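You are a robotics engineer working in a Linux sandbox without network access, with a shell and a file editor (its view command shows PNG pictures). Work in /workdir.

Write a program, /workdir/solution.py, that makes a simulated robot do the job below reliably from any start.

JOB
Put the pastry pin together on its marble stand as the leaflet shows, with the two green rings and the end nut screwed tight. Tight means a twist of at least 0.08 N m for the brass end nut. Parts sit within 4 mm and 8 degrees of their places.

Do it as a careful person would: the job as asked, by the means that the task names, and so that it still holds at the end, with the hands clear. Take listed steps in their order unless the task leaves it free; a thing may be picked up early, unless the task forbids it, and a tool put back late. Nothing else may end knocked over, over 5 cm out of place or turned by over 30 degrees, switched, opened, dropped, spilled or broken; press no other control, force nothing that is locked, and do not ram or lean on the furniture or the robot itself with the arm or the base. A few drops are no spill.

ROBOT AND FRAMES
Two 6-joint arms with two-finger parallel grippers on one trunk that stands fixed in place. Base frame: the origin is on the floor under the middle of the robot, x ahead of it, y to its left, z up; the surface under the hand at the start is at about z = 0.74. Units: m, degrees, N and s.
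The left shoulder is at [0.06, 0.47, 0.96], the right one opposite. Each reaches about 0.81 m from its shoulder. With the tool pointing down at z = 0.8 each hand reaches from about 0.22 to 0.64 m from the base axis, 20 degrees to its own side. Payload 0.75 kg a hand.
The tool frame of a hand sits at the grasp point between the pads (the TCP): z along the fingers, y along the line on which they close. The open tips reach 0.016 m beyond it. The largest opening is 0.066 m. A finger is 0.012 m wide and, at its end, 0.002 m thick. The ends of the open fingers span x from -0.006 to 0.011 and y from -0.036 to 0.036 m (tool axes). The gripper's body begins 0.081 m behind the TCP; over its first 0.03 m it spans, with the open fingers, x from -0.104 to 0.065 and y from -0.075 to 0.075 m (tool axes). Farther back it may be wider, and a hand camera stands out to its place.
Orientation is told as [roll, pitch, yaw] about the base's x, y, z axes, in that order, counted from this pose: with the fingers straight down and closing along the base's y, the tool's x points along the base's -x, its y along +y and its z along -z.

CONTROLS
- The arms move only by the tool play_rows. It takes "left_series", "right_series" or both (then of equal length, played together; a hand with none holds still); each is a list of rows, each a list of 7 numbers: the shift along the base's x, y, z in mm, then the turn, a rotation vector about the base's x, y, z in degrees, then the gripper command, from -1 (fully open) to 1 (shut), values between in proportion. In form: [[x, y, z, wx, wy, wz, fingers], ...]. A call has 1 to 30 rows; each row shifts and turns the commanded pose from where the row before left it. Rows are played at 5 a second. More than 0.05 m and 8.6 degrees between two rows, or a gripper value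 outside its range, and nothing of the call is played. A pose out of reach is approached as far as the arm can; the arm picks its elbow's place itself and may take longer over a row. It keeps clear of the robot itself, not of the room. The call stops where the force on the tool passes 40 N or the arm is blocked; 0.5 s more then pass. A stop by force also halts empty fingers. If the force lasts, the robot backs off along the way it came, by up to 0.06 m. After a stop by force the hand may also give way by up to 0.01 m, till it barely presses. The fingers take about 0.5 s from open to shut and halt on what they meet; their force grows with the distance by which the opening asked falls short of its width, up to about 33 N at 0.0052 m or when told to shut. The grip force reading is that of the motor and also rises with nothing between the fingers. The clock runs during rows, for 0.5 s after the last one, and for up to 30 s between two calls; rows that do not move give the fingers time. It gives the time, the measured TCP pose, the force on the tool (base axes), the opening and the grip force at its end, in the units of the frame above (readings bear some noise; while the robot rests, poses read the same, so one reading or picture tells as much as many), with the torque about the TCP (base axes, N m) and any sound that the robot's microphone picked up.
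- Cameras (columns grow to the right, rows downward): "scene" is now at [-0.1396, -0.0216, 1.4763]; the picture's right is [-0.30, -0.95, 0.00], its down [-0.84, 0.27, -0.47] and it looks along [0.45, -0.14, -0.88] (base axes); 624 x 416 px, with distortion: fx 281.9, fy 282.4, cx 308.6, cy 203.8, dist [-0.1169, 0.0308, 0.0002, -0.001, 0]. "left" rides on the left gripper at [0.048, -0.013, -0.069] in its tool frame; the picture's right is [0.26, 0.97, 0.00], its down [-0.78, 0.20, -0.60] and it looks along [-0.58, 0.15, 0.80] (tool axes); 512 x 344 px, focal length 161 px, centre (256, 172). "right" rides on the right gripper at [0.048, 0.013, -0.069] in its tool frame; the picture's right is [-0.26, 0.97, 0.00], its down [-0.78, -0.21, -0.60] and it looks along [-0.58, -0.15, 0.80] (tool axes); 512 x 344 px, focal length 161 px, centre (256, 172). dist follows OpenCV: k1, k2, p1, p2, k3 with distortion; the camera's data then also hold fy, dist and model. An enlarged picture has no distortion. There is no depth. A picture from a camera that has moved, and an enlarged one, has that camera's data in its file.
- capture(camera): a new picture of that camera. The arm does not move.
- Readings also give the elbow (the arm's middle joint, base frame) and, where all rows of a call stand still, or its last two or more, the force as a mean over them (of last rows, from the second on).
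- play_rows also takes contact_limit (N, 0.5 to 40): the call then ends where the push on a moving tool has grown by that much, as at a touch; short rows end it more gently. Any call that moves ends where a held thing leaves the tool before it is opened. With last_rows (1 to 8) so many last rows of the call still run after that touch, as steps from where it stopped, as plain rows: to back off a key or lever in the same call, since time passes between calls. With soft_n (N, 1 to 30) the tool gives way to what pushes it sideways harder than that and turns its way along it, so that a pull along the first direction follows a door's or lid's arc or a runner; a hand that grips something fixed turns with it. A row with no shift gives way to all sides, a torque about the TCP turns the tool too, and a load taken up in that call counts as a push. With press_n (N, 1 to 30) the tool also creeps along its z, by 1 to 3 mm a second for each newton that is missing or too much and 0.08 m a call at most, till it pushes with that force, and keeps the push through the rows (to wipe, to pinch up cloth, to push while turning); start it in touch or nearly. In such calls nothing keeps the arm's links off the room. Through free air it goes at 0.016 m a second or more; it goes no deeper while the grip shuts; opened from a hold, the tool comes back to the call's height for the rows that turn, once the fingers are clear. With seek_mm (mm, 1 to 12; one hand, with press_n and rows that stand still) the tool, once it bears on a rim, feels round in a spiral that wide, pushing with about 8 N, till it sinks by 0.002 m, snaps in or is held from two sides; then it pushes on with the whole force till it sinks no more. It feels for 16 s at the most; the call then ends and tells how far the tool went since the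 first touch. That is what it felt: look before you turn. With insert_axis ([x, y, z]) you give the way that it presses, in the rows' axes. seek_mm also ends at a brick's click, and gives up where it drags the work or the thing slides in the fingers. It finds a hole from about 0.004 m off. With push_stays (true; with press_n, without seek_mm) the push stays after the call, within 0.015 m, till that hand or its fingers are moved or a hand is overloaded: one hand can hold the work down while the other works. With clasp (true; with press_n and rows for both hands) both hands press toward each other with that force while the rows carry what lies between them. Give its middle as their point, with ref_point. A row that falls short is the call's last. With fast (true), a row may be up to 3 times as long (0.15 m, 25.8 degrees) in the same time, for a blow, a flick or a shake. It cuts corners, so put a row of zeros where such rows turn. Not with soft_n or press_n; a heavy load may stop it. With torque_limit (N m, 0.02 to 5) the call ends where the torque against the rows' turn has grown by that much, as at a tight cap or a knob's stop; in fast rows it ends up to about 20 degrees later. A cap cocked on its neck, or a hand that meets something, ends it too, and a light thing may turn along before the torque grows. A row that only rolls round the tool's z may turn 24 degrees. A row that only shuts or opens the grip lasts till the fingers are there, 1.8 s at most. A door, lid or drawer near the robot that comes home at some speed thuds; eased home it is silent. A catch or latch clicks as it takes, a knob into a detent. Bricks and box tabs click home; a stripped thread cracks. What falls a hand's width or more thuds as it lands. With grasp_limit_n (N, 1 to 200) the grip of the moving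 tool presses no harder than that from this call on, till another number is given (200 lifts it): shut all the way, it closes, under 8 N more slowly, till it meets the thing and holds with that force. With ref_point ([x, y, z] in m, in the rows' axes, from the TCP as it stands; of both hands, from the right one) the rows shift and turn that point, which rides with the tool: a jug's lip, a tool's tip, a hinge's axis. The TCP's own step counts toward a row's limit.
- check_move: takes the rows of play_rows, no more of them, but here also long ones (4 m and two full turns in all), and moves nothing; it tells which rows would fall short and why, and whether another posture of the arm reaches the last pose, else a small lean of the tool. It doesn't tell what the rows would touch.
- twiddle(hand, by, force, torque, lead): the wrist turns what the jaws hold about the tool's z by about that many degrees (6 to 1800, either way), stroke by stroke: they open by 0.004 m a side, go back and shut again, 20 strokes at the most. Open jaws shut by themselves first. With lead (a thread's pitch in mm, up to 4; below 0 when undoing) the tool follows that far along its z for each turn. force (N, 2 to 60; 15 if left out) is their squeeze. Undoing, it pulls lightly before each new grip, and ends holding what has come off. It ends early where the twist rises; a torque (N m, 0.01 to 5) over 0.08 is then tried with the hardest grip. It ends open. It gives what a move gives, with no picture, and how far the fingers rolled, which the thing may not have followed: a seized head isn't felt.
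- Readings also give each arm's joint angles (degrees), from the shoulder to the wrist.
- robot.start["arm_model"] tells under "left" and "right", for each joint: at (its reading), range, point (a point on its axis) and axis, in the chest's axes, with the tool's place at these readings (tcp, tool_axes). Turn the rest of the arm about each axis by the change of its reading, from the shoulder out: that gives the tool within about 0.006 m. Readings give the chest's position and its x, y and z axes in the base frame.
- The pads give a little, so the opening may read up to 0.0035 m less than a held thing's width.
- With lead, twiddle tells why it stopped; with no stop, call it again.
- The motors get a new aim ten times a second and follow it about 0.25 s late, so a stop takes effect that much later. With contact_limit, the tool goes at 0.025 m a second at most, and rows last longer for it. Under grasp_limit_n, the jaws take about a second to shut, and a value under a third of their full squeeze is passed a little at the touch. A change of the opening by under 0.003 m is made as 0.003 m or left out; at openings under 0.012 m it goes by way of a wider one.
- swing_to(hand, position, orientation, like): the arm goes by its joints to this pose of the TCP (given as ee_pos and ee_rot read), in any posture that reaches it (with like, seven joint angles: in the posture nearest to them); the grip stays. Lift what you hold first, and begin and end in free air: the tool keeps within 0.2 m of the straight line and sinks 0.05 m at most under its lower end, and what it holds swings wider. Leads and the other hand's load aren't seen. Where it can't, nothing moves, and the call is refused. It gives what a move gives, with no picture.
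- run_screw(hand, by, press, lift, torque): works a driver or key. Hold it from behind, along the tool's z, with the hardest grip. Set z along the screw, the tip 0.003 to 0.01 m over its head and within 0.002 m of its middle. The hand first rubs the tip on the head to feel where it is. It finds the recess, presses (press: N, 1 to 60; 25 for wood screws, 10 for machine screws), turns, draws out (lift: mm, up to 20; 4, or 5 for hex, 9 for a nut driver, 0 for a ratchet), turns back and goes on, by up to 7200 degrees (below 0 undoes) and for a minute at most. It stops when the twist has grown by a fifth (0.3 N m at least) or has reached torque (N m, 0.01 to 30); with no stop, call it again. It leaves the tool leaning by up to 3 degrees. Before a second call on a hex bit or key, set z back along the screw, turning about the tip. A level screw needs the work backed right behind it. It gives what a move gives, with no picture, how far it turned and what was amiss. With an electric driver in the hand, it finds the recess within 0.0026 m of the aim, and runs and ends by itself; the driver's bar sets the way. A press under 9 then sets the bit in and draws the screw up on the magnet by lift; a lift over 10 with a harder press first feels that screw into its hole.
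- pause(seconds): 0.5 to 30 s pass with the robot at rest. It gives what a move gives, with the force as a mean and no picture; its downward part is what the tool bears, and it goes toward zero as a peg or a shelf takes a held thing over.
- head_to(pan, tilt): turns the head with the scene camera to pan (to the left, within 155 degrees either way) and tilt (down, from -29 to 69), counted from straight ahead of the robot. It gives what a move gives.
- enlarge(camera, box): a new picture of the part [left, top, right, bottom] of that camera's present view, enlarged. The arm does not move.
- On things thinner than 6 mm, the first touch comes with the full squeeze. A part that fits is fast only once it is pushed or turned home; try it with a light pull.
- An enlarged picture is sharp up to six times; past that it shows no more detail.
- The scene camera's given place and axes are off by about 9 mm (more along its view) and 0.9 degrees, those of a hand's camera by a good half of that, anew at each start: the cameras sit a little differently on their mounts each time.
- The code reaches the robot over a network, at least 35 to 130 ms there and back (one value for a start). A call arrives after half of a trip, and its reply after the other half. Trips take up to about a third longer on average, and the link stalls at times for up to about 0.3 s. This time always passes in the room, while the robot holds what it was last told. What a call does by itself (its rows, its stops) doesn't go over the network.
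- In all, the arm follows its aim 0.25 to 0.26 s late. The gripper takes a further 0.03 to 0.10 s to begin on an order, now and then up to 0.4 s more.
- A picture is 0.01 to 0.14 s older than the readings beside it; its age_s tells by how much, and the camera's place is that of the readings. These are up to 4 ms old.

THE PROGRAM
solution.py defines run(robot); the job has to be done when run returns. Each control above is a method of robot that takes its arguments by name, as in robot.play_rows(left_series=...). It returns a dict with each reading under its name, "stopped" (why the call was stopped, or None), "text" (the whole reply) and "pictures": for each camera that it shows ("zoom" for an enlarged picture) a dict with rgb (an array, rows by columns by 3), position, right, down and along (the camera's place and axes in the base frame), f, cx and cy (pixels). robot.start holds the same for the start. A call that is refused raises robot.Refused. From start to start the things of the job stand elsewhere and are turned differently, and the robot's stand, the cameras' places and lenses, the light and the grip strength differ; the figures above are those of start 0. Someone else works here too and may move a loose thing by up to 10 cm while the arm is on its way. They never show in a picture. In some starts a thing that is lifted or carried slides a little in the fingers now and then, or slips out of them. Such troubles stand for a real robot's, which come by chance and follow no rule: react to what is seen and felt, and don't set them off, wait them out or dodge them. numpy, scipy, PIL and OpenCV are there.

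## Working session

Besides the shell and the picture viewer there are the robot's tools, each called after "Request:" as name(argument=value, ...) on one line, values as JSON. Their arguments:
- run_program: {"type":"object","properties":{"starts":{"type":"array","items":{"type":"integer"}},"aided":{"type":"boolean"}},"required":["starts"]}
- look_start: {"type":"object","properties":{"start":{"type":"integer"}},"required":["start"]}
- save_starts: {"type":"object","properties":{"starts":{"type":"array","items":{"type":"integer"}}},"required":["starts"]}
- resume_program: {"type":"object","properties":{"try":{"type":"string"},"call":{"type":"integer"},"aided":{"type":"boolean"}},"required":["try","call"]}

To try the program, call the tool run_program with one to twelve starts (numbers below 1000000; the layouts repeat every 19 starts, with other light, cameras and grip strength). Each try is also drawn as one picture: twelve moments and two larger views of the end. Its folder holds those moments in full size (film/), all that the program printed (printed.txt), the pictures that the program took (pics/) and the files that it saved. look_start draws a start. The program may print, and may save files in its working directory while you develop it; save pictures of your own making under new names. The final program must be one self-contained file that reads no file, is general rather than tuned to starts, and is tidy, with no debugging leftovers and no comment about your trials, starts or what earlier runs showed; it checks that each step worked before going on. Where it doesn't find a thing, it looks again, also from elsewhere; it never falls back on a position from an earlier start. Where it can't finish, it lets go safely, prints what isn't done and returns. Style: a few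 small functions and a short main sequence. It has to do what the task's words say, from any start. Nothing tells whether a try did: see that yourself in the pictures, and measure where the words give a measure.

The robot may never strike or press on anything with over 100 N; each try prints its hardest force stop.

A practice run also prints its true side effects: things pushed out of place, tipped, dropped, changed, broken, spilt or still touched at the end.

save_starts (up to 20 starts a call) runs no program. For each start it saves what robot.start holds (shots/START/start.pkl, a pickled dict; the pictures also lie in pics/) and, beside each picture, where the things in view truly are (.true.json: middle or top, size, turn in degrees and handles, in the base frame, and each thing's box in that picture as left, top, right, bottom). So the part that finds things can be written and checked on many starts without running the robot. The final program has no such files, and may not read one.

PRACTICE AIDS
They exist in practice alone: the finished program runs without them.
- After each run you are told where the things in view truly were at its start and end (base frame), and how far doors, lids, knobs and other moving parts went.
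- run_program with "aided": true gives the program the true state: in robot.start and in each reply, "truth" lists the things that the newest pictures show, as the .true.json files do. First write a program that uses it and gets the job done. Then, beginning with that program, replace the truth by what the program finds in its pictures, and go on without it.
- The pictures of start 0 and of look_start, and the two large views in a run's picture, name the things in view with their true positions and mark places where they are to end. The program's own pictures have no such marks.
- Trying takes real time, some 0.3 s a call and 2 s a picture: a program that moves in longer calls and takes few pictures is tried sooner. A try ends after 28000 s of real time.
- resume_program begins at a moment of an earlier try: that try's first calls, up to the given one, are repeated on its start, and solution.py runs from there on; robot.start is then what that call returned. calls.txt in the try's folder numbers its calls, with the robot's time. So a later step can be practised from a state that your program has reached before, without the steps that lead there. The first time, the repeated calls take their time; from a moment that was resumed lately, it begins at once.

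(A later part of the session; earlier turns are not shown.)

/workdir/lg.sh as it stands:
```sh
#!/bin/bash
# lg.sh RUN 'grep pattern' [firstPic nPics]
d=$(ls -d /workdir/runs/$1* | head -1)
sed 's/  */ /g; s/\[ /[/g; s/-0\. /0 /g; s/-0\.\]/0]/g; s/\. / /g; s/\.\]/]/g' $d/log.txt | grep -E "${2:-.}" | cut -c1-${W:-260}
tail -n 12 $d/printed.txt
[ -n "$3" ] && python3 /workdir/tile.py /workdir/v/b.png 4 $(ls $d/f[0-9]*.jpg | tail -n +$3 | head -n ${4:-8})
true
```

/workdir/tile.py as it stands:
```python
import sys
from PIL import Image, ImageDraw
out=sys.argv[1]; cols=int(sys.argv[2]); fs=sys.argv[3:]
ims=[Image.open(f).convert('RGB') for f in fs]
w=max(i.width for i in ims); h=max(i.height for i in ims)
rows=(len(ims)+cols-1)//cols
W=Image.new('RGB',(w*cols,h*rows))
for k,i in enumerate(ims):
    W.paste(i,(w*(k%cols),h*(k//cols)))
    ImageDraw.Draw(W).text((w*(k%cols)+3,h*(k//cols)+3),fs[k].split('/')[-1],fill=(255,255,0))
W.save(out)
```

```bash
cd /workdir && for s in 216 1002; do W=170 ./lg.sh 058_start$s '.' | awk '/STEP lay/{f=1} f' | grep -v scene | head -32; done
```

```text
[89] STEP lay the barrel on the stand real 239s
[89] COURSE right stand cost 1.1 spin 80 pen 0
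[90] COURSE right barrel cost 1.1 spin 80 pen 0
[93] f023 right 0.91 right[0 0 0.2 0 0 0 ] barrel[-0.5 -2.5 -0.1 0 0 0.2]
[95] settle right [0.5 0.2 -3.9]0.4 [1.2 1.6 0.9]0.4
[96] f024 right 0.89 right[0 0 0.2 0 0 0 ] barrel[0.1 0.6 -0.1 0 0 -0.1]
[100] settle right [1.5 1.4 -0.7]0.6 [-1.6 0.7 -0.2]0.4 [-1.3 -0.3 -0.3]0.3 [-0.4 0 0.7]0.2
[101] fingers right 0 -> 47.0 32.3
[104] f025 right 0.86 barrel[-0.2 -0.2 -0.6 0 -0.1 0.1]
[104] f025 right 0.0 right[0 0 0 0 0 0] stand[0 0 0 0 0 0]
[104] TROUBLE the right hand does not see the stand @ see_pin < lay_barrel < run < run < <module> < _run_code
[107] COURSE right table cost 1.1 spin 80 pen 0
[110] settle right [-0.7 1.7 2 ]0.3 [-1.5 1 0.5]0.3
[119] HEAD
[120] TRUE [0.449, -0.035, 0.762] 90.0 | barrel [85 -9 42] t90 | green [22 -46 -125] t0 | green [117 -46 -235] t0 | axle [155 -24 -7] t90 | loose [137 -15 284] t0 | brass
[120] STEP lay the barrel on the stand real 290s
[120] COURSE right stand cost 1.1 spin 80 pen 0
[121] COURSE right barrel cost 1.1 spin 80 pen 0
[124] f027 right 0.9 right[0 0 0.1 0 0 0 ] barrel[-0.4 -1.5 -0.1 0 0 0.1]
[125] settle right [0.2 1.9 1.4]0.5
[126] f028 right 0.89 right[0 0 0.1 0 0 0 ] barrel[0 0.3 -0.1 0 0 0 ]
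[128] settle right [0.8 1.1 1 ]0.1 [-0.2 0.7 0.6]0.1
[129] fingers right 0 -> 47.0 33.3
[132] f029 right 0.81 barrel[-0.1 -0.2 -0.4 0 0 0 ]
[132] f029 right 0.0 right[0 0 0 0 0 0] stand[0 0 0 0 0 0]
[132] TROUBLE the right hand does not see the stand @ see_pin < lay_barrel < run < run < <module> < _run_code
[135] COURSE right table cost 1.1 spin 80 pen 0
[137] settle right [0.1 0.6 0.2]0.3
[146] HEAD
[147] TRUE [0.449, -0.035, 0.762] 90.0 | barrel [85 -9 46] t90 | green [22 -46 -125] t0 | green [117 -46 -235] t0 | axle [155 -24 -7] t90 | loose [137 -15 284] t0 | brass
[147] STEP lay the barrel on the stand real 337s
[147] COURSE right stand cost 1.1 spin 80 pen 0
[72] STEP lay the barrel on the stand real 214s
[72] COURSE left stand cost 1.1 spin 250 pen 0
[73] COURSE left barrel cost 1.0 spin 270 pen 0
[75] f020 left 0.97 left[0 0 -0.1 0 0 0 ] barrel[0.3 1.8 0 0 0 0.1]
[76] settle left [-0.1 0.4 -0.8]0.2
[77] f021 left 0.97 left[0 0 0.2 0 0 0 ] barrel[0.1 -0.1 -0.1 0 0 0 ]
[78] settle left [-0.4 -0.6 -0.5]0.3
[79] fingers left 0 -> 47.5 22.6
[82] f022 left 0.86 barrel[0 0 -0.1 -0.1 -0.5 -0.2]
[82] f022 left 0.0 left[0 0 0 0 0 0] stand[0 0 0 0 0 0]
[82] TROUBLE the left hand does not see the stand @ see_pin < lay_barrel < run < run < <module> < _run_code
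[85] COURSE left table cost 1.0 spin 270 pen 0
[88] settle left [0.4 -0.7 -2.7]0.2 [1 -0.6 0.2]0.1
[96] HEAD
[97] TRUE [0.466, 0.027, 0.762] 96.0 | barrel [99 -9 61] t90 | green [69 -46 -113] t0 | green [139 -46 -211] t0 | axle [170 -24 16] t90 | loose [132 -15 282] t0 | brass [
[97] STEP lay the barrel on the stand real 256s
[97] COURSE left stand cost 1.1 spin 250 pen 0
[98] COURSE left barrel cost 1.0 spin 270 pen 0
[100] f024 left 0.97 left[0 0 -0.3 0 0 0 ] barrel[-0.4 1.3 0.1 0 0 0 ]
[101] settle left [-1.4 -1 0.5]0.4
[102] f025 left 0.97 left[0 0 0.1 0 0 0 ] barrel[0.2 0.2 0 0 0 -0.1]
[107] settle left [-0.5 -0.7 1.4]0.1 [0.7 -1.7 1.8]0.6 [-0.8 0.1 -1.1]0.3 [-0.5 1 -1.1]0.3 [-0.2 0.3 0.4]0.2
[108] fingers left 0 -> 47.5 21.6
[111] f026 left 0.86 barrel[-0.1 0 -0.2 0 -0.3 -0.1]
[111] f026 left 0.0 left[0 0 0 0 0 0] stand[0 0 0 0 0 0]
[111] TROUBLE the left hand does not see the stand @ see_pin < lay_barrel < run < run < <module> < _run_code
[114] COURSE left table cost 1.0 spin 270 pen 0
[116] settle left [1 -1 0.4]0.4
[124] HEAD
[125] TRUE [0.466, 0.027, 0.762] 96.0 | barrel [99 -9 60] t90 | green [69 -46 -113] t0 | green [139 -46 -211] t0 | axle [170 -24 16] t90 | loose [132 -15 282] t0 | brass 
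[125] STEP lay the barrel on the stand real 302s
[125] COURSE left stand cost 1.1 spin 250 pen 0
```

```bash
cd /workdir && wc -l src/*.py && cat src/e_task.py
```

```text
  202 src/a_geom.py
  210 src/b_arm.py
  157 src/c_vis.py
  403 src/d_bench.py
  140 src/dbg.py
   13 src/dbg_draw.py
  583 src/e_task.py
    1 src/x_0.py
    1 src/x_a.py
   22 src/x_cal.py
   27 src/x_collect.py
   15 src/x_drop.py
   13 src/x_drop2.py
   19 src/x_e.py
   18 src/x_fric.py
   11 src/x_p.py
 1835 total


# ---------------------------------------------------------------- handling

class Grip:
    """A way to hold a part that is `width` wide at `station`; `penalty` counts against choosing it."""

    def __init__(self, station, tilt, depth, width, opening, penalty=0):
        self.pose = hold(station, tilt, (3, 0, depth))
        self.depth, self.width, self.opening, self.penalty = depth, width, opening, penalty
        lever = np.eye(6)
        lever[0, 4], lever[1, 3] = np.radians([-station, station])
        self.slack = lever @ spread(2, 0.6, 2, 0.5, 3, 0) @ lever.T


BARREL_GRIPS = [Grip(0, tilt, 5, 48, 66) for tilt in (72, 90, 108, -72, -90, -108)]
RING_GRIP = Grip(3, 30, 12, 56, 66)
ROD_GRIPS = [Grip(-28, tilt, 5, 8, 34, abs(tilt - 90) / 5) for tilt in (90, 70, 110)]
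HANDLE_GRIPS = [Grip(56, 50, 8, 25, 50)] + [Grip(40, tilt, 8, 25, 50, 15) for tilt in (50, 70, 90, 110)]
NUT_GRIPS = [Grip(6.3, tilt, 12, 26, 48, abs(tilt - 35) / 2) for tilt in (35, 50, 15, 60)]
MOVING_GRIPS = {HANDLE: [Grip(56, tilt, 8, 25, 50) for tilt in (50, 90, 130)],
                NUT: [Grip(6.3, tilt, 12, 26, 48) for tilt in (35, 15, 85, 135)]}
TURNING_GRIPS = [Grip(50, tilt, 8, 25, 40) for tilt in (95, 80, 65, 50)]
PRESSING_GRIPS = [Grip(0, tilt, 15.5, 12, 40, (50 - tilt) / 2) for tilt in (50, 30)]
MOST_COST = 70


class Course:
    """The tool's poses that keep a grip lined up with a thing while its measured pose changes."""

    def __init__(self, bench, arm, goal, grip, outs=(0,), part=None):
        self.arm, self.goal, self.grip = arm, goal, grip
        places = [goal.pose @ shift(z=out) for out in outs]
        obstacles = bench.obstacles(arm.load, goal, part, *(bench.mounted() if goal.on else ()))
        self.cost, self.spin = best_spin(arm, places, grip.pose, obstacles, grip.opening)
        self.cost += grip.penalty

    def at(self, out=0, rise=0):
        if self.cost > MOST_COST:
            raise Trouble(f'the {self.arm.name} hand cannot reach the {self.goal.name}')
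        held = inv(self.arm.pose) @ self.arm.load.pose if self.arm.load else self.grip.pose
        return lifted(self.goal.pose @ shift(z=out) @ turn(z=self.spin) @ inv(held), rise)


def easiest(courses):
    return min(courses, key=lambda course: course.cost)


def see_pin(bench, arm, reach, focus=None):
    """Measure the stand and all that lies on it with the hand's camera."""
    free = {bench.stand: NUDGED, **{part: SLIDING for part in bench.mounted()}}
    if not bench.look(arm, list(free), free, reach, focus):
        raise Trouble(f'the {arm.name} hand does not see the stand')


def shut(arm, grip, part):
    arm.grip = grip
    arm.set_fingers(0)
    if not arm.holds():
        raise Trouble(f'the {arm.name} hand has not got the {part.name}')


def grasp(bench, course):
    """Bring the open fingers round a part from above, looking at it on the way, and shut them."""
    arm, part = course.arm, course.goal
    doubt, part.doubt = part.doubt, None
    arm.set_fingers(course.grip.opening)
    travel(bench, arm, course.at(rise=50))
    for reach, rise, within in ((20, 22, 3), (5, 0, 1.3)):
        if part.on:
            see_pin(bench, arm, reach / 2)
        elif not bench.look(arm, [part], {part: doubt}, reach):
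            place = part.pose[:3, 3]
            bench.search(arm.view(place + SURVEYED[::50] / 4), part, place)
            raise Trouble(f'the {part.name} is not where it was')
        if arm.settle(course.at(rise=rise), within, stride=7) > 5:
            raise Trouble(f'the way to the {part.name} is blocked')
    shut(arm, course.grip, part)


def take_up(arm, part):
    part.put(arm.pose @ arm.grip.pose, arm)
    arm.load = part


def pick(bench, course):
    """Grip a part and lift it, first drawing it aside if something overhangs it."""
    arm, part = course.arm, course.goal
    grasp(bench, course)
    part.rested = part.pose
    take_up(arm, part)
    start, load, points = arm.pose, arm.burden(), bench.obstacles(part)[0]

    def room(aside):
        way = [pose([*aside * k, rise]) @ start for k, rise in ((0.5, 6), (1, 11), (1, 25), (1, 40))]
        return min(6, *[clearance(tool, points, load).min() for tool in way])

    aside = max(sorted(grid(*[range(-60, 61, 15)] * 2), key=norm), key=room)
    for rise in (11, 40) if aside.any() else (40,):
        arm.line(pose([*aside, rise]) @ start, stride=8)


def fetch(bench, part, arms, grips, seat, outs):
    """Pick the part up, held so that it can go to its seat; returns its course there."""
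    ways = [(Course(bench, arm, part, grip), Course(bench, arm, seat, grip, outs, part))
            for arm in arms for grip in grips]
    there, onward = min(ways, key=lambda way: way[0].cost + way[1].cost)
    onward.at()
    pick(bench, there)
    return onward


def leave_on(arm, support):
    """From now on the load is borne by this thing, or by the table if there is none."""
    arm.load.put(arm.load.pose, support)
    arm.load = arm.way_back = None


def open_hand(arm):
    arm.relax()
    arm.set_fingers(arm.grip.opening)


def line_up(bench, course, out, rises, see=None, within=1.0):
    """Bring the held part in line with its seat, `out` mm short of it, looking from each height on the way."""
    arm, focus = course.arm, carry(course.goal.pose, grid([-35, 35], [-35, 35], [out - 30, out]))
    travel(bench, arm, course.at(out + 8, rises[0]))
    for reach, rise in zip((10, 4, 4), [*rises[1:], 0]):
        see() if see else see_pin(bench, arm, reach, focus)
        arm.settle(course.at(out + rise / 4, rise), 3 if rise else within, stride=8)
    arm.way_back = arm.pose


def advance(arm, part, seat, out, stride=3):
    """Move the hand straight along the pin until the part that it grips should be `out` mm from its seat."""
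    arm.line(pose(seat.pose[:3, 2] * (out - offset(part, seat)[2])) @ arm.pose, stride, learn=False)


def shortfall(bench, part, seat):
    """How far the head sees the part short of its seat."""
    if part not in bench.inspect(*[part] * (part.on in bench.arms)) or norm(offset(part, seat)[:2]) > 6:
        raise Trouble(f'the {part.name} is not seen in line with its seat')
    return offset(part, seat)[2]


def check_seated(bench, part, seat, within):
    if shortfall(bench, part, seat) > within:
        raise Trouble(f'the {part.name} has not gone onto its seat')


def slide_on(bench, course, start, rises, end, within):
    """Line the held part up, let the head set the aim right, and push it on; where it catches, try again."""
    arm = course.arm
    for _ in range(3):
        line_up(bench, course, start, rises)
        shortfall(bench, arm.load, course.goal)
        arm.settle(course.at(start))
        arm.line(course.at(end), stride=2.5, learn=False)
        with suppress(Trouble):
            if shortfall(bench, arm.load, course.goal) < within:
                return
        arm.line(arm.way_back, stride=4, learn=False)
    raise Trouble(f'the {arm.load.name} catches on its way')


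def back_off(arm):
    """Draw a load back that is not yet borne by the pin, and let go of all else."""
    if arm.load and not arm.holds():
        leave_on(arm, None)
    if arm.command == 1 and not arm.load:
        open_hand(arm)
    target, arm.way_back = arm.way_back, None
    if target is not None:
        arm.line(target, stride=6, learn=False)


def withdraw(bench, arm):
    """Bring the hand home empty."""
    back_off(arm)
    if arm.load:
        put_down(bench, arm)
    if arm.pose[2, 3] < TABLE + 90 and arm.solve(lifted(arm.pose, 50)) is not None:
        arm.line(lifted(arm.pose, 50))
    go_home(bench, arm)


def in_the_way(bench, part, margin=0):
    """Whether a part on the table is under the pin, or where the hands have to work at its ends."""
    across, _, along = offset(part, bench.cradle)
    length, width = 120 if part.shape is RING else 340, 95 if part.shape is HANDLE else 65
    return abs(along) < length and abs(across) < width + margin


def lies_badly(bench, part, grips):
    """Whether a part has fallen over so that the hand cannot well take it for fitting."""
    return part.pose[2, 2] < 0.5 and easiest(Course(bench, bench.left, part, grip) for grip in grips).cost > 14


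def put_down(bench, arm):
    """Set a long load back where it was taken from, and a small one on a free spot out of the way."""
    part = arm.load
    spots = [Thing('table', part.shape, part.rested)]
    if part not in (bench.barrel, bench.axle):
        taken = cKDTree(np.vstack(bench.obstacles(part))[:, :2])
        sideways = np.arange(0, 400 if arm is bench.left else -bench.corner[1], 15) * arm.side
        places = grid(np.arange(bench.corner[0] + 10, 620, 15), sideways, [part.rested[2, 3]])
        spots = [Thing('table', part.shape, pose(place, part.rested[:3, :3])) for place in places]
        spots = [spot for spot in spots if not in_the_way(bench, spot, 15)]
        spots.sort(key=lambda spot: -taken.query(carry(spot.pose, part.shape.cloud)[:, :2])[0].min().clip(0, 45)
                   + norm(spot.pose[:3, 3] - part.rested[:3, 3]) / 20)
    course = easiest(Course(bench, arm, spot, arm.grip) for spot in spots[:8])
    travel(bench, arm, course.at(rise=40))
    arm.settle(course.at(rise=5), within=2, stride=6)
    arm.line(course.at(rise=-1.5), stride=2, learn=False)
    leave_on(arm, None)
    open_hand(arm)


def hand_over(bench, giver, taker):
    """Pass the ring from one hand to the other, whose fingers take it crosswise from behind."""
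    taker.set_fingers(66)
    ring, fingers, obstacles, ways = giver.load, finger_shape(66), bench.obstacles(giver.load), []
    for x, y, spin, quarter in grid([330, 380, 430], [-60, 0, 60], np.arange(0, 360, 15), [-90, 90]):
        place = shift(x, y) @ lying(140, 90 * giver.side) @ turn(z=spin)
        tools = [place @ inv(RING_GRIP.pose), place @ turn(z=quarter) @ turn(y=180) @ inv(RING_GRIP.pose)]
        costs = [cost(arm, tool, fingers, obstacles) for arm, tool in zip((giver, taker), tools)]
        ways.append((sum(costs), tools[0], quarter))
    _, tool, quarter = min(ways, key=lambda way: way[0])
    travel(bench, giver, tool)
    giver.relax()

    def behind(out):
        return ring.pose @ turn(z=quarter) @ turn(y=180) @ shift(z=out) @ inv(RING_GRIP.pose)

    travel(bench, taker, behind(60))
    taker.way_back = taker.pose
    for out, reach in ((18, 14), (0, 4)):
        if not bench.look(taker, [ring], {ring: spread(3, 3, 3, 1, 2, 0)}, reach):
            raise Trouble('the ring is not seen in the other hand')
        taker.settle(behind(out), within=1.3 + out / 10, stride=6)
    shut(taker, RING_GRIP, ring)
    take_up(taker, ring)
    giver.load = taker.way_back = None
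    giver.way_back = shift(y=45 * giver.side) @ giver.pose
    withdraw(bench, giver)


# ---------------------------------------------------------------- the steps

ENOUGH_TWIST = 0.11
HEAD_TILTS, MOST_STEPS, MOST_SETBACKS = (46, 50, 43), 36, 12


def move_aside(bench, part):
    """Move a small part to a free spot; one that has fallen over is laid so that it can be taken from behind."""
    pick(bench, easiest(Course(bench, bench.left, part, grip) for grip in MOVING_GRIPS[part.shape]))
    if part.rested[2, 2] < 0.5:
        part.rested = shift(*part.rested[:2, 3]) @ toppled(part, 235)
    put_down(bench, bench.left)


def lay_barrel(bench):
    course = fetch(bench, bench.barrel, bench.arms, BARREL_GRIPS, bench.cradle, (0,))
    arm = course.arm
    travel(bench, arm, course.at(rise=45))
    for rise, reach in ((12, 12), (3, 4)):
        see_pin(bench, arm, reach)
        arm.settle(course.at(rise=rise), within=1.3, stride=6)
    arm.line(course.at(rise=-1), learn=False)
    leave_on(arm, bench.stand)
    bench.barrel.put(bench.cradle.pose, bench.stand)


def centre_barrel(bench):
    """Slide the barrel, with all that is on it, to the middle of the stand."""
    excess = bench.cradle.pose[:3, 2] * offset(bench.barrel, bench.cradle)[2]
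    course = easiest(Course(bench, arm, bench.barrel, grip) for arm in bench.arms for grip in BARREL_GRIPS)
    grasp(bench, course)
    course.arm.drag(-excess)
    bench.barrel.put(bench.cradle.pose, bench.stand)


def ring_on(bench, arm):
    seat = bench.seat(arm.side, RING_SEAT)
    return any(ring.on is bench.barrel and norm(offset(ring, seat)) < 8 for ring in bench.rings)


def hold_down(bench, arm):
    """Press the barrel into the stand with the fingertips, so that it cannot slide."""
    arm.set_fingers(40)
    top = Thing('barrel', place=shift(y=29) @ turn(y=90 - 90 * arm.side) @ shift(z=42), on=bench.cradle)
    course = easiest(Course(bench, arm, top, grip) for grip in PRESSING_GRIPS)
    travel(bench, arm, course.at(rise=45))
    see_pin(bench, arm, 10)
    arm.set_fingers(course.grip.width)
    arm.settle(shift(z=6) @ course.at(), within=2, stride=7)
    arm.line(shift(z=-7) @ course.at(), stride=2, learn=False)


def fit_ring(bench, arm):
    other, seat = bench.left if arm is bench.right else bench.right, bench.seat(arm.side, RING_SEAT)
    courses = [Course(bench, hand, ring, RING_GRIP) for hand in bench.arms for ring in bench.rings if not ring.on]
    if not courses:
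        raise Trouble('a ring has slid off its seat')
    pick(bench, min(courses, key=lambda course: course.cost + 15 * (course.arm is other)))
    if other.load:
        hand_over(bench, other, arm)
    course = Course(bench, arm, seat, RING_GRIP, (0, 20))
    travel(bench, arm, course.at(22, 45))
    hold_down(bench, other)
    slide_on(bench, course, 14, (45, 0), -1, 6)
    if (short := offset(arm.load, seat)[2]) > 1.5:
        arm.drag(-seat.pose[:3, 2] * short)
        check_seated(bench, arm.load, seat, 3.5)
    leave_on(arm, bench.barrel)


def see_axle(bench):
    """Measure the axle in the hand; the fit is repeated, as its small errors grow on the way to the tip."""
    view = bench.right.view(carry(bench.axle.pose, AXLE_END.corners * [1.3, 1.3, 0.6]))
    for _ in range(2):
        bench.see_load(view, bench.right)


def find_bore(bench, course):
    """Put the rod's tip into the barrel; a miss is tried again a little aside."""
    arm = course.arm
    for x, y in ((0, 0), (0, 4.5), (0, -4.5), (4.5, 0), (-4.5, 0)):
        aside = pose(bench.cradle.pose[:3, :3] @ [x, y, 0])
        arm.settle(aside @ course.at(ROD_LENGTH + 3), stride=3)
        arm.line(aside @ course.at(ROD_LENGTH - 15), stride=3, learn=False)
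        see_axle(bench)
        if bench.barrel in bench.inspect() and offset(bench.axle, course.goal)[2] < ROD_LENGTH - 8:
            return
        arm.line(course.at(ROD_LENGTH + 10), stride=5, learn=False)
    raise Trouble('the rod does not find the bore')


def insert_axle(bench, seat):
    """Feed the axle in, held where it balances, until the fingers are near the barrel.

    The shut fingers hide the barrel from the hand's camera, so the empty hand takes its bearings first.
    """
    arm, axle = bench.right, bench.axle
    arm.set_fingers(66)
    for out in (ROD_LENGTH / 2, ROD_LENGTH):
        travel(bench, arm, Course(bench, arm, seat, ROD_GRIPS[0], (out,)).at(out, 60))
        see_pin(bench, arm, 20)
    course = fetch(bench, axle, [arm], ROD_GRIPS, seat, (ROD_LENGTH + 5, 46))
    travel(bench, arm, course.at(ROD_LENGTH + 18, 45))
    hold_down(bench, bench.left)
    line_up(bench, course, ROD_LENGTH + 10, (45, 0), partial(see_axle, bench), 1.5)
    find_bore(bench, course)
    for out in (190, 120, 46):
        arm.line(course.at(out), stride=6, learn=False)
        if offset(axle, seat)[2] > out + 25:
            raise Trouble('the rod jams in the barrel')
    leave_on(arm, bench.barrel)
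    axle.put(seat.pose @ shift(z=offset(axle, seat)[2]), bench.barrel)
    open_hand(arm)
    arm.line(lifted(arm.pose, 50))


def rod_tip(bench):
    return Thing('rod', place=shift(z=-ROD_LENGTH) @ turn(y=180), on=bench.axle)


def take_hold(bench, arm, part, grips):
    """Grip a part that is on the pin, and hold it still."""
    grasp(bench, easiest(Course(bench, arm, part, grip) for grip in grips))
    arm.relax()


def push_home(bench, arm, part, seat):
    """Push a part that the hand grips along the pin against its seat."""
    for _ in range(2):
        arm.drag(-seat.pose[:3, 2] * max(offset(part, seat)[2], 0.5), stride=4)
        part.put(seat.pose, bench.barrel)
        if part in bench.inspect() and offset(part, seat)[2] < 2:
            return
    raise Trouble(f'the {part.name} does not go home')


def fit_axle(bench):
    seat = bench.seat(-1, FLANGE_SEAT)
    if bench.axle in bench.mounted():
        hold_down(bench, bench.left)
    else:
        insert_axle(bench, seat)
    take_hold(bench, bench.right, bench.axle, HANDLE_GRIPS)
    push_home(bench, bench.right, bench.axle, seat)


def fit_handle(bench):
    arm, handle, seat = bench.left, bench.handle, bench.seat(1, FLANGE_SEAT)
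    take_hold(bench, bench.right, bench.axle, HANDLE_GRIPS)
    if handle in bench.mounted():
        take_hold(bench, arm, handle, HANDLE_GRIPS)
    else:
        course = fetch(bench, handle, [arm], HANDLE_GRIPS, rod_tip(bench), (8, -80))
        slide_on(bench, course, 7, (115,), -18, -11)
        advance(arm, handle, seat, 15, stride=6)
        leave_on(arm, bench.barrel)
    push_home(bench, arm, handle, seat)


class Crank:
    """Turns the axle by its handle with the right hand, stroke by stroke.

    The arm's error is measured at both ends of the stroke, or else each stroke would draw the axle along.
    """

    def __init__(self, bench):
        self.bench, self.arm, self.stroke = bench, bench.right, []
        obstacles, fingers = bench.obstacles(bench.nut, *bench.mounted()), finger_shape(40)
        for grip in TURNING_GRIPS:
            run = []
            for spin in range(200, 341, 5):
                held = turn(z=spin) @ inv(grip.pose)
                run = run + [held] if cost(self.arm, self.tool(held), fingers, obstacles) < 12 else []
                if len(run) > len(self.stroke):
                    self.stroke = run
        if len(self.stroke) < 5:
            raise Trouble('the right hand has no room to turn the axle')
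        self.last, self.arm.grip = len(self.stroke) - 1, TURNING_GRIPS[0]
        self.angle, self.errors, middle = 5 * self.last, [self.arm.error] * 2, self.last // 2
        open_hand(self.arm)
        self.arm.line(self.tool(self.stroke[middle]))
        for end, way in enumerate((range(middle, -1, -1), range(1, self.last + 1))):
            self.swing(way)
            bench.look(self.arm, [bench.stand, *bench.mounted()], {})
            self.errors[end] = self.arm.error
        self.swing([self.last])

    def tool(self, held, out=0):
        return self.bench.cradle.pose @ turn(y=180) @ shift(z=FLANGE_SEAT + out) @ held

    def swing(self, way, out=0, learn=True):
        """Go through these places of the stroke."""
        errors, path = np.linspace(*self.errors, self.last + 1), []
        for k in way:
            self.arm.error = errors[k]
            path.append(self.arm.solve(self.tool(self.stroke[k], out)))
        if not smooth([self.arm.joints, *path], 45):
            raise Trouble('the right hand cannot follow the turn')
        self.arm.follow(path, learn)

    def turn(self, push=0):
        """One stroke and the way back; the torque that both hands feel at its end is noted."""
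        shut(self.arm, self.arm.grip, self.bench.axle)
        self.swing(range(self.last - 1, -1, -1), -push, learn=False)
        self.bench.torques.append(np.mean([self.felt(arm) for arm in self.bench.arms]))
        self.arm.set_fingers(self.arm.grip.opening)
        self.swing(range(1, self.last + 1))

    def felt(self, arm):
        """The torque about the pin's axis that the hand feels against the turning."""
        axis = self.bench.cradle.pose
        lever = np.cross((arm.pose - axis)[:3, 3] / 1000, arm.reply[arm.name + '_ft_force'])
        return (arm.reply[arm.name + '_torque'] + lever) @ axis[:3, 2] * arm.side


def start_nut(bench, crank):
    """Set the nut on the rod's tip, turn the thread in, and see that a light pull takes the barrel along."""
    arm, nut, tip = bench.left, bench.nut, bench.seat(1, ROD_LENGTH - FLANGE_SEAT)
    shut(crank.arm, crank.arm.grip, bench.axle)
    crank.arm.relax()
    course = fetch(bench, nut, [arm], NUT_GRIPS, rod_tip(bench), (10, -10))
    line_up(bench, course, 4, (50, 25), within=0.8)
    check_seated(bench, nut, tip, 10)
    advance(arm, nut, tip, -3.5, stride=1.5)
    arm.relax()
    with suppress(Trouble):
        for _ in range(500 // crank.angle):
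            crank.turn(push=2.5)
    bench.inspect(nut)
    advance(arm, nut, tip, 6, stride=2)
    bench.inspect(nut)
    if offset(nut, tip)[2] > 1:
        raise Trouble('the thread has not taken')
    leave_on(arm, bench.barrel)


def fit_nut(bench):
    arm, nut, seat = bench.left, bench.nut, bench.seat(1, NUT_SEAT)
    take_hold(bench, bench.right, bench.axle, HANDLE_GRIPS)
    crank = Crank(bench)
    if nut in bench.mounted():
        take_hold(bench, arm, nut, NUT_GRIPS)
    else:
        start_nut(bench, crank)
    centred = pose(gap(nut.pose, bench.cradle.pose @ shift(z=NUT_SEAT))[:3]) @ arm.pose
    for part, distance in ((bench.barrel, 0), (nut, NUT_SEAT)):
        part.put(bench.cradle.pose @ shift(z=distance), part.on)
    for _ in range(3600 // crank.angle):
        if not arm.holds():
            raise Trouble('the nut has slipped from the fingers')
        if norm(gap(arm.pose, centred)[:3]) > 2:
            arm.drag(gap(arm.pose, centred)[:3])
        crank.turn()
        twists = bench.torques[-2:] - np.median(bench.torques)
        if twists.mean() > ENOUGH_TWIST:
            check_seated(bench, nut, seat, 2.5)
            bench.twist = twists.max()
            return
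    raise Trouble('the nut does not get tight')


def next_step(bench):
    """What is to be done next, in the leaflet's order; None when the pin is finished."""
    mounted = bench.mounted()

    def home(part, side):
        return bench.nut in mounted or part in mounted and norm(offset(part, bench.seat(side, FLANGE_SEAT))) < 3.5

    for arm in bench.arms:
        if not arm.calibrated:
            return f'calibrate the {arm.name} arm', partial(calibrate_joints, arm=arm)
    for part, grips, before in ((bench.handle, HANDLE_GRIPS, bench.axle), (bench.nut, NUT_GRIPS, bench.handle)):
        hinders = before not in mounted and in_the_way(bench, part)
        if part not in mounted and (hinders or lies_badly(bench, part, grips)):
            return f'move the {part.name} aside', partial(move_aside, part=part)
    if bench.barrel not in mounted:
        return 'lay the barrel on the stand', lay_barrel
    if abs(offset(bench.barrel, bench.cradle)[2]) > (1.7 if bench.twist else 9):
        return 'centre the barrel', centre_barrel
    for arm in bench.arms:
        if not ring_on(bench, arm):
            return f'fit the {arm.name} ring', partial(fit_ring, arm=arm)
    if not home(bench.axle, -1):
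        return 'fit the axle', fit_axle
    if not home(bench.handle, 1):
        return 'fit the loose handle', fit_handle
    return None if bench.twist else ('screw the nut tight', fit_nut)


def get_ready(bench):
    """Set the hands' cameras right and find the things."""
    for arm in bench.arms:
        arm.swing_home()
        calibrate_camera(arm)
    bench.survey()


def hands_home(bench):
    """A hand that steadies the pin stays until the other has backed off, and leaves before a load is set down."""
    for arm in bench.arms:
        if norm(arm.joints - arm.home) > 5:
            arm.relax()
    for arm in sorted(bench.arms, key=lambda arm: arm.way_back is None):
        back_off(arm)
    for arm in sorted(bench.arms, key=lambda arm: arm.load is not None):
        withdraw(bench, arm)


def let_go(bench):
    """Set down what is held and take the hands away, as far as that can be done."""
    for arm in bench.arms * 2:
        with suppress(Trouble, bench.robot.Refused):
            withdraw(bench, arm)


def run(robot):
    bench, task, setbacks = Bench(robot), 'find the parts', 0
    bench.turn_head(HEAD_TILTS[0])
    for _ in range(MOST_STEPS):
        try:
            if not bench.things:
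                get_ready(bench)
            hands_home(bench)
            bench.refresh()
            if not (step := next_step(bench)):
                return print(f'The pin is together; the nut took a twist of {bench.twist:.2f} N m.')
            task, action = step
            action(bench)
        except (Trouble, robot.Refused) as trouble:
            print(f'While trying to {task}: {trouble}.')
            setbacks += 1
            if setbacks == MOST_SETBACKS:
                break
            bench.turn_head(HEAD_TILTS[setbacks % len(HEAD_TILTS)])
    let_go(bench)
    print(f'Not done: {task}, and the steps after it.')
```

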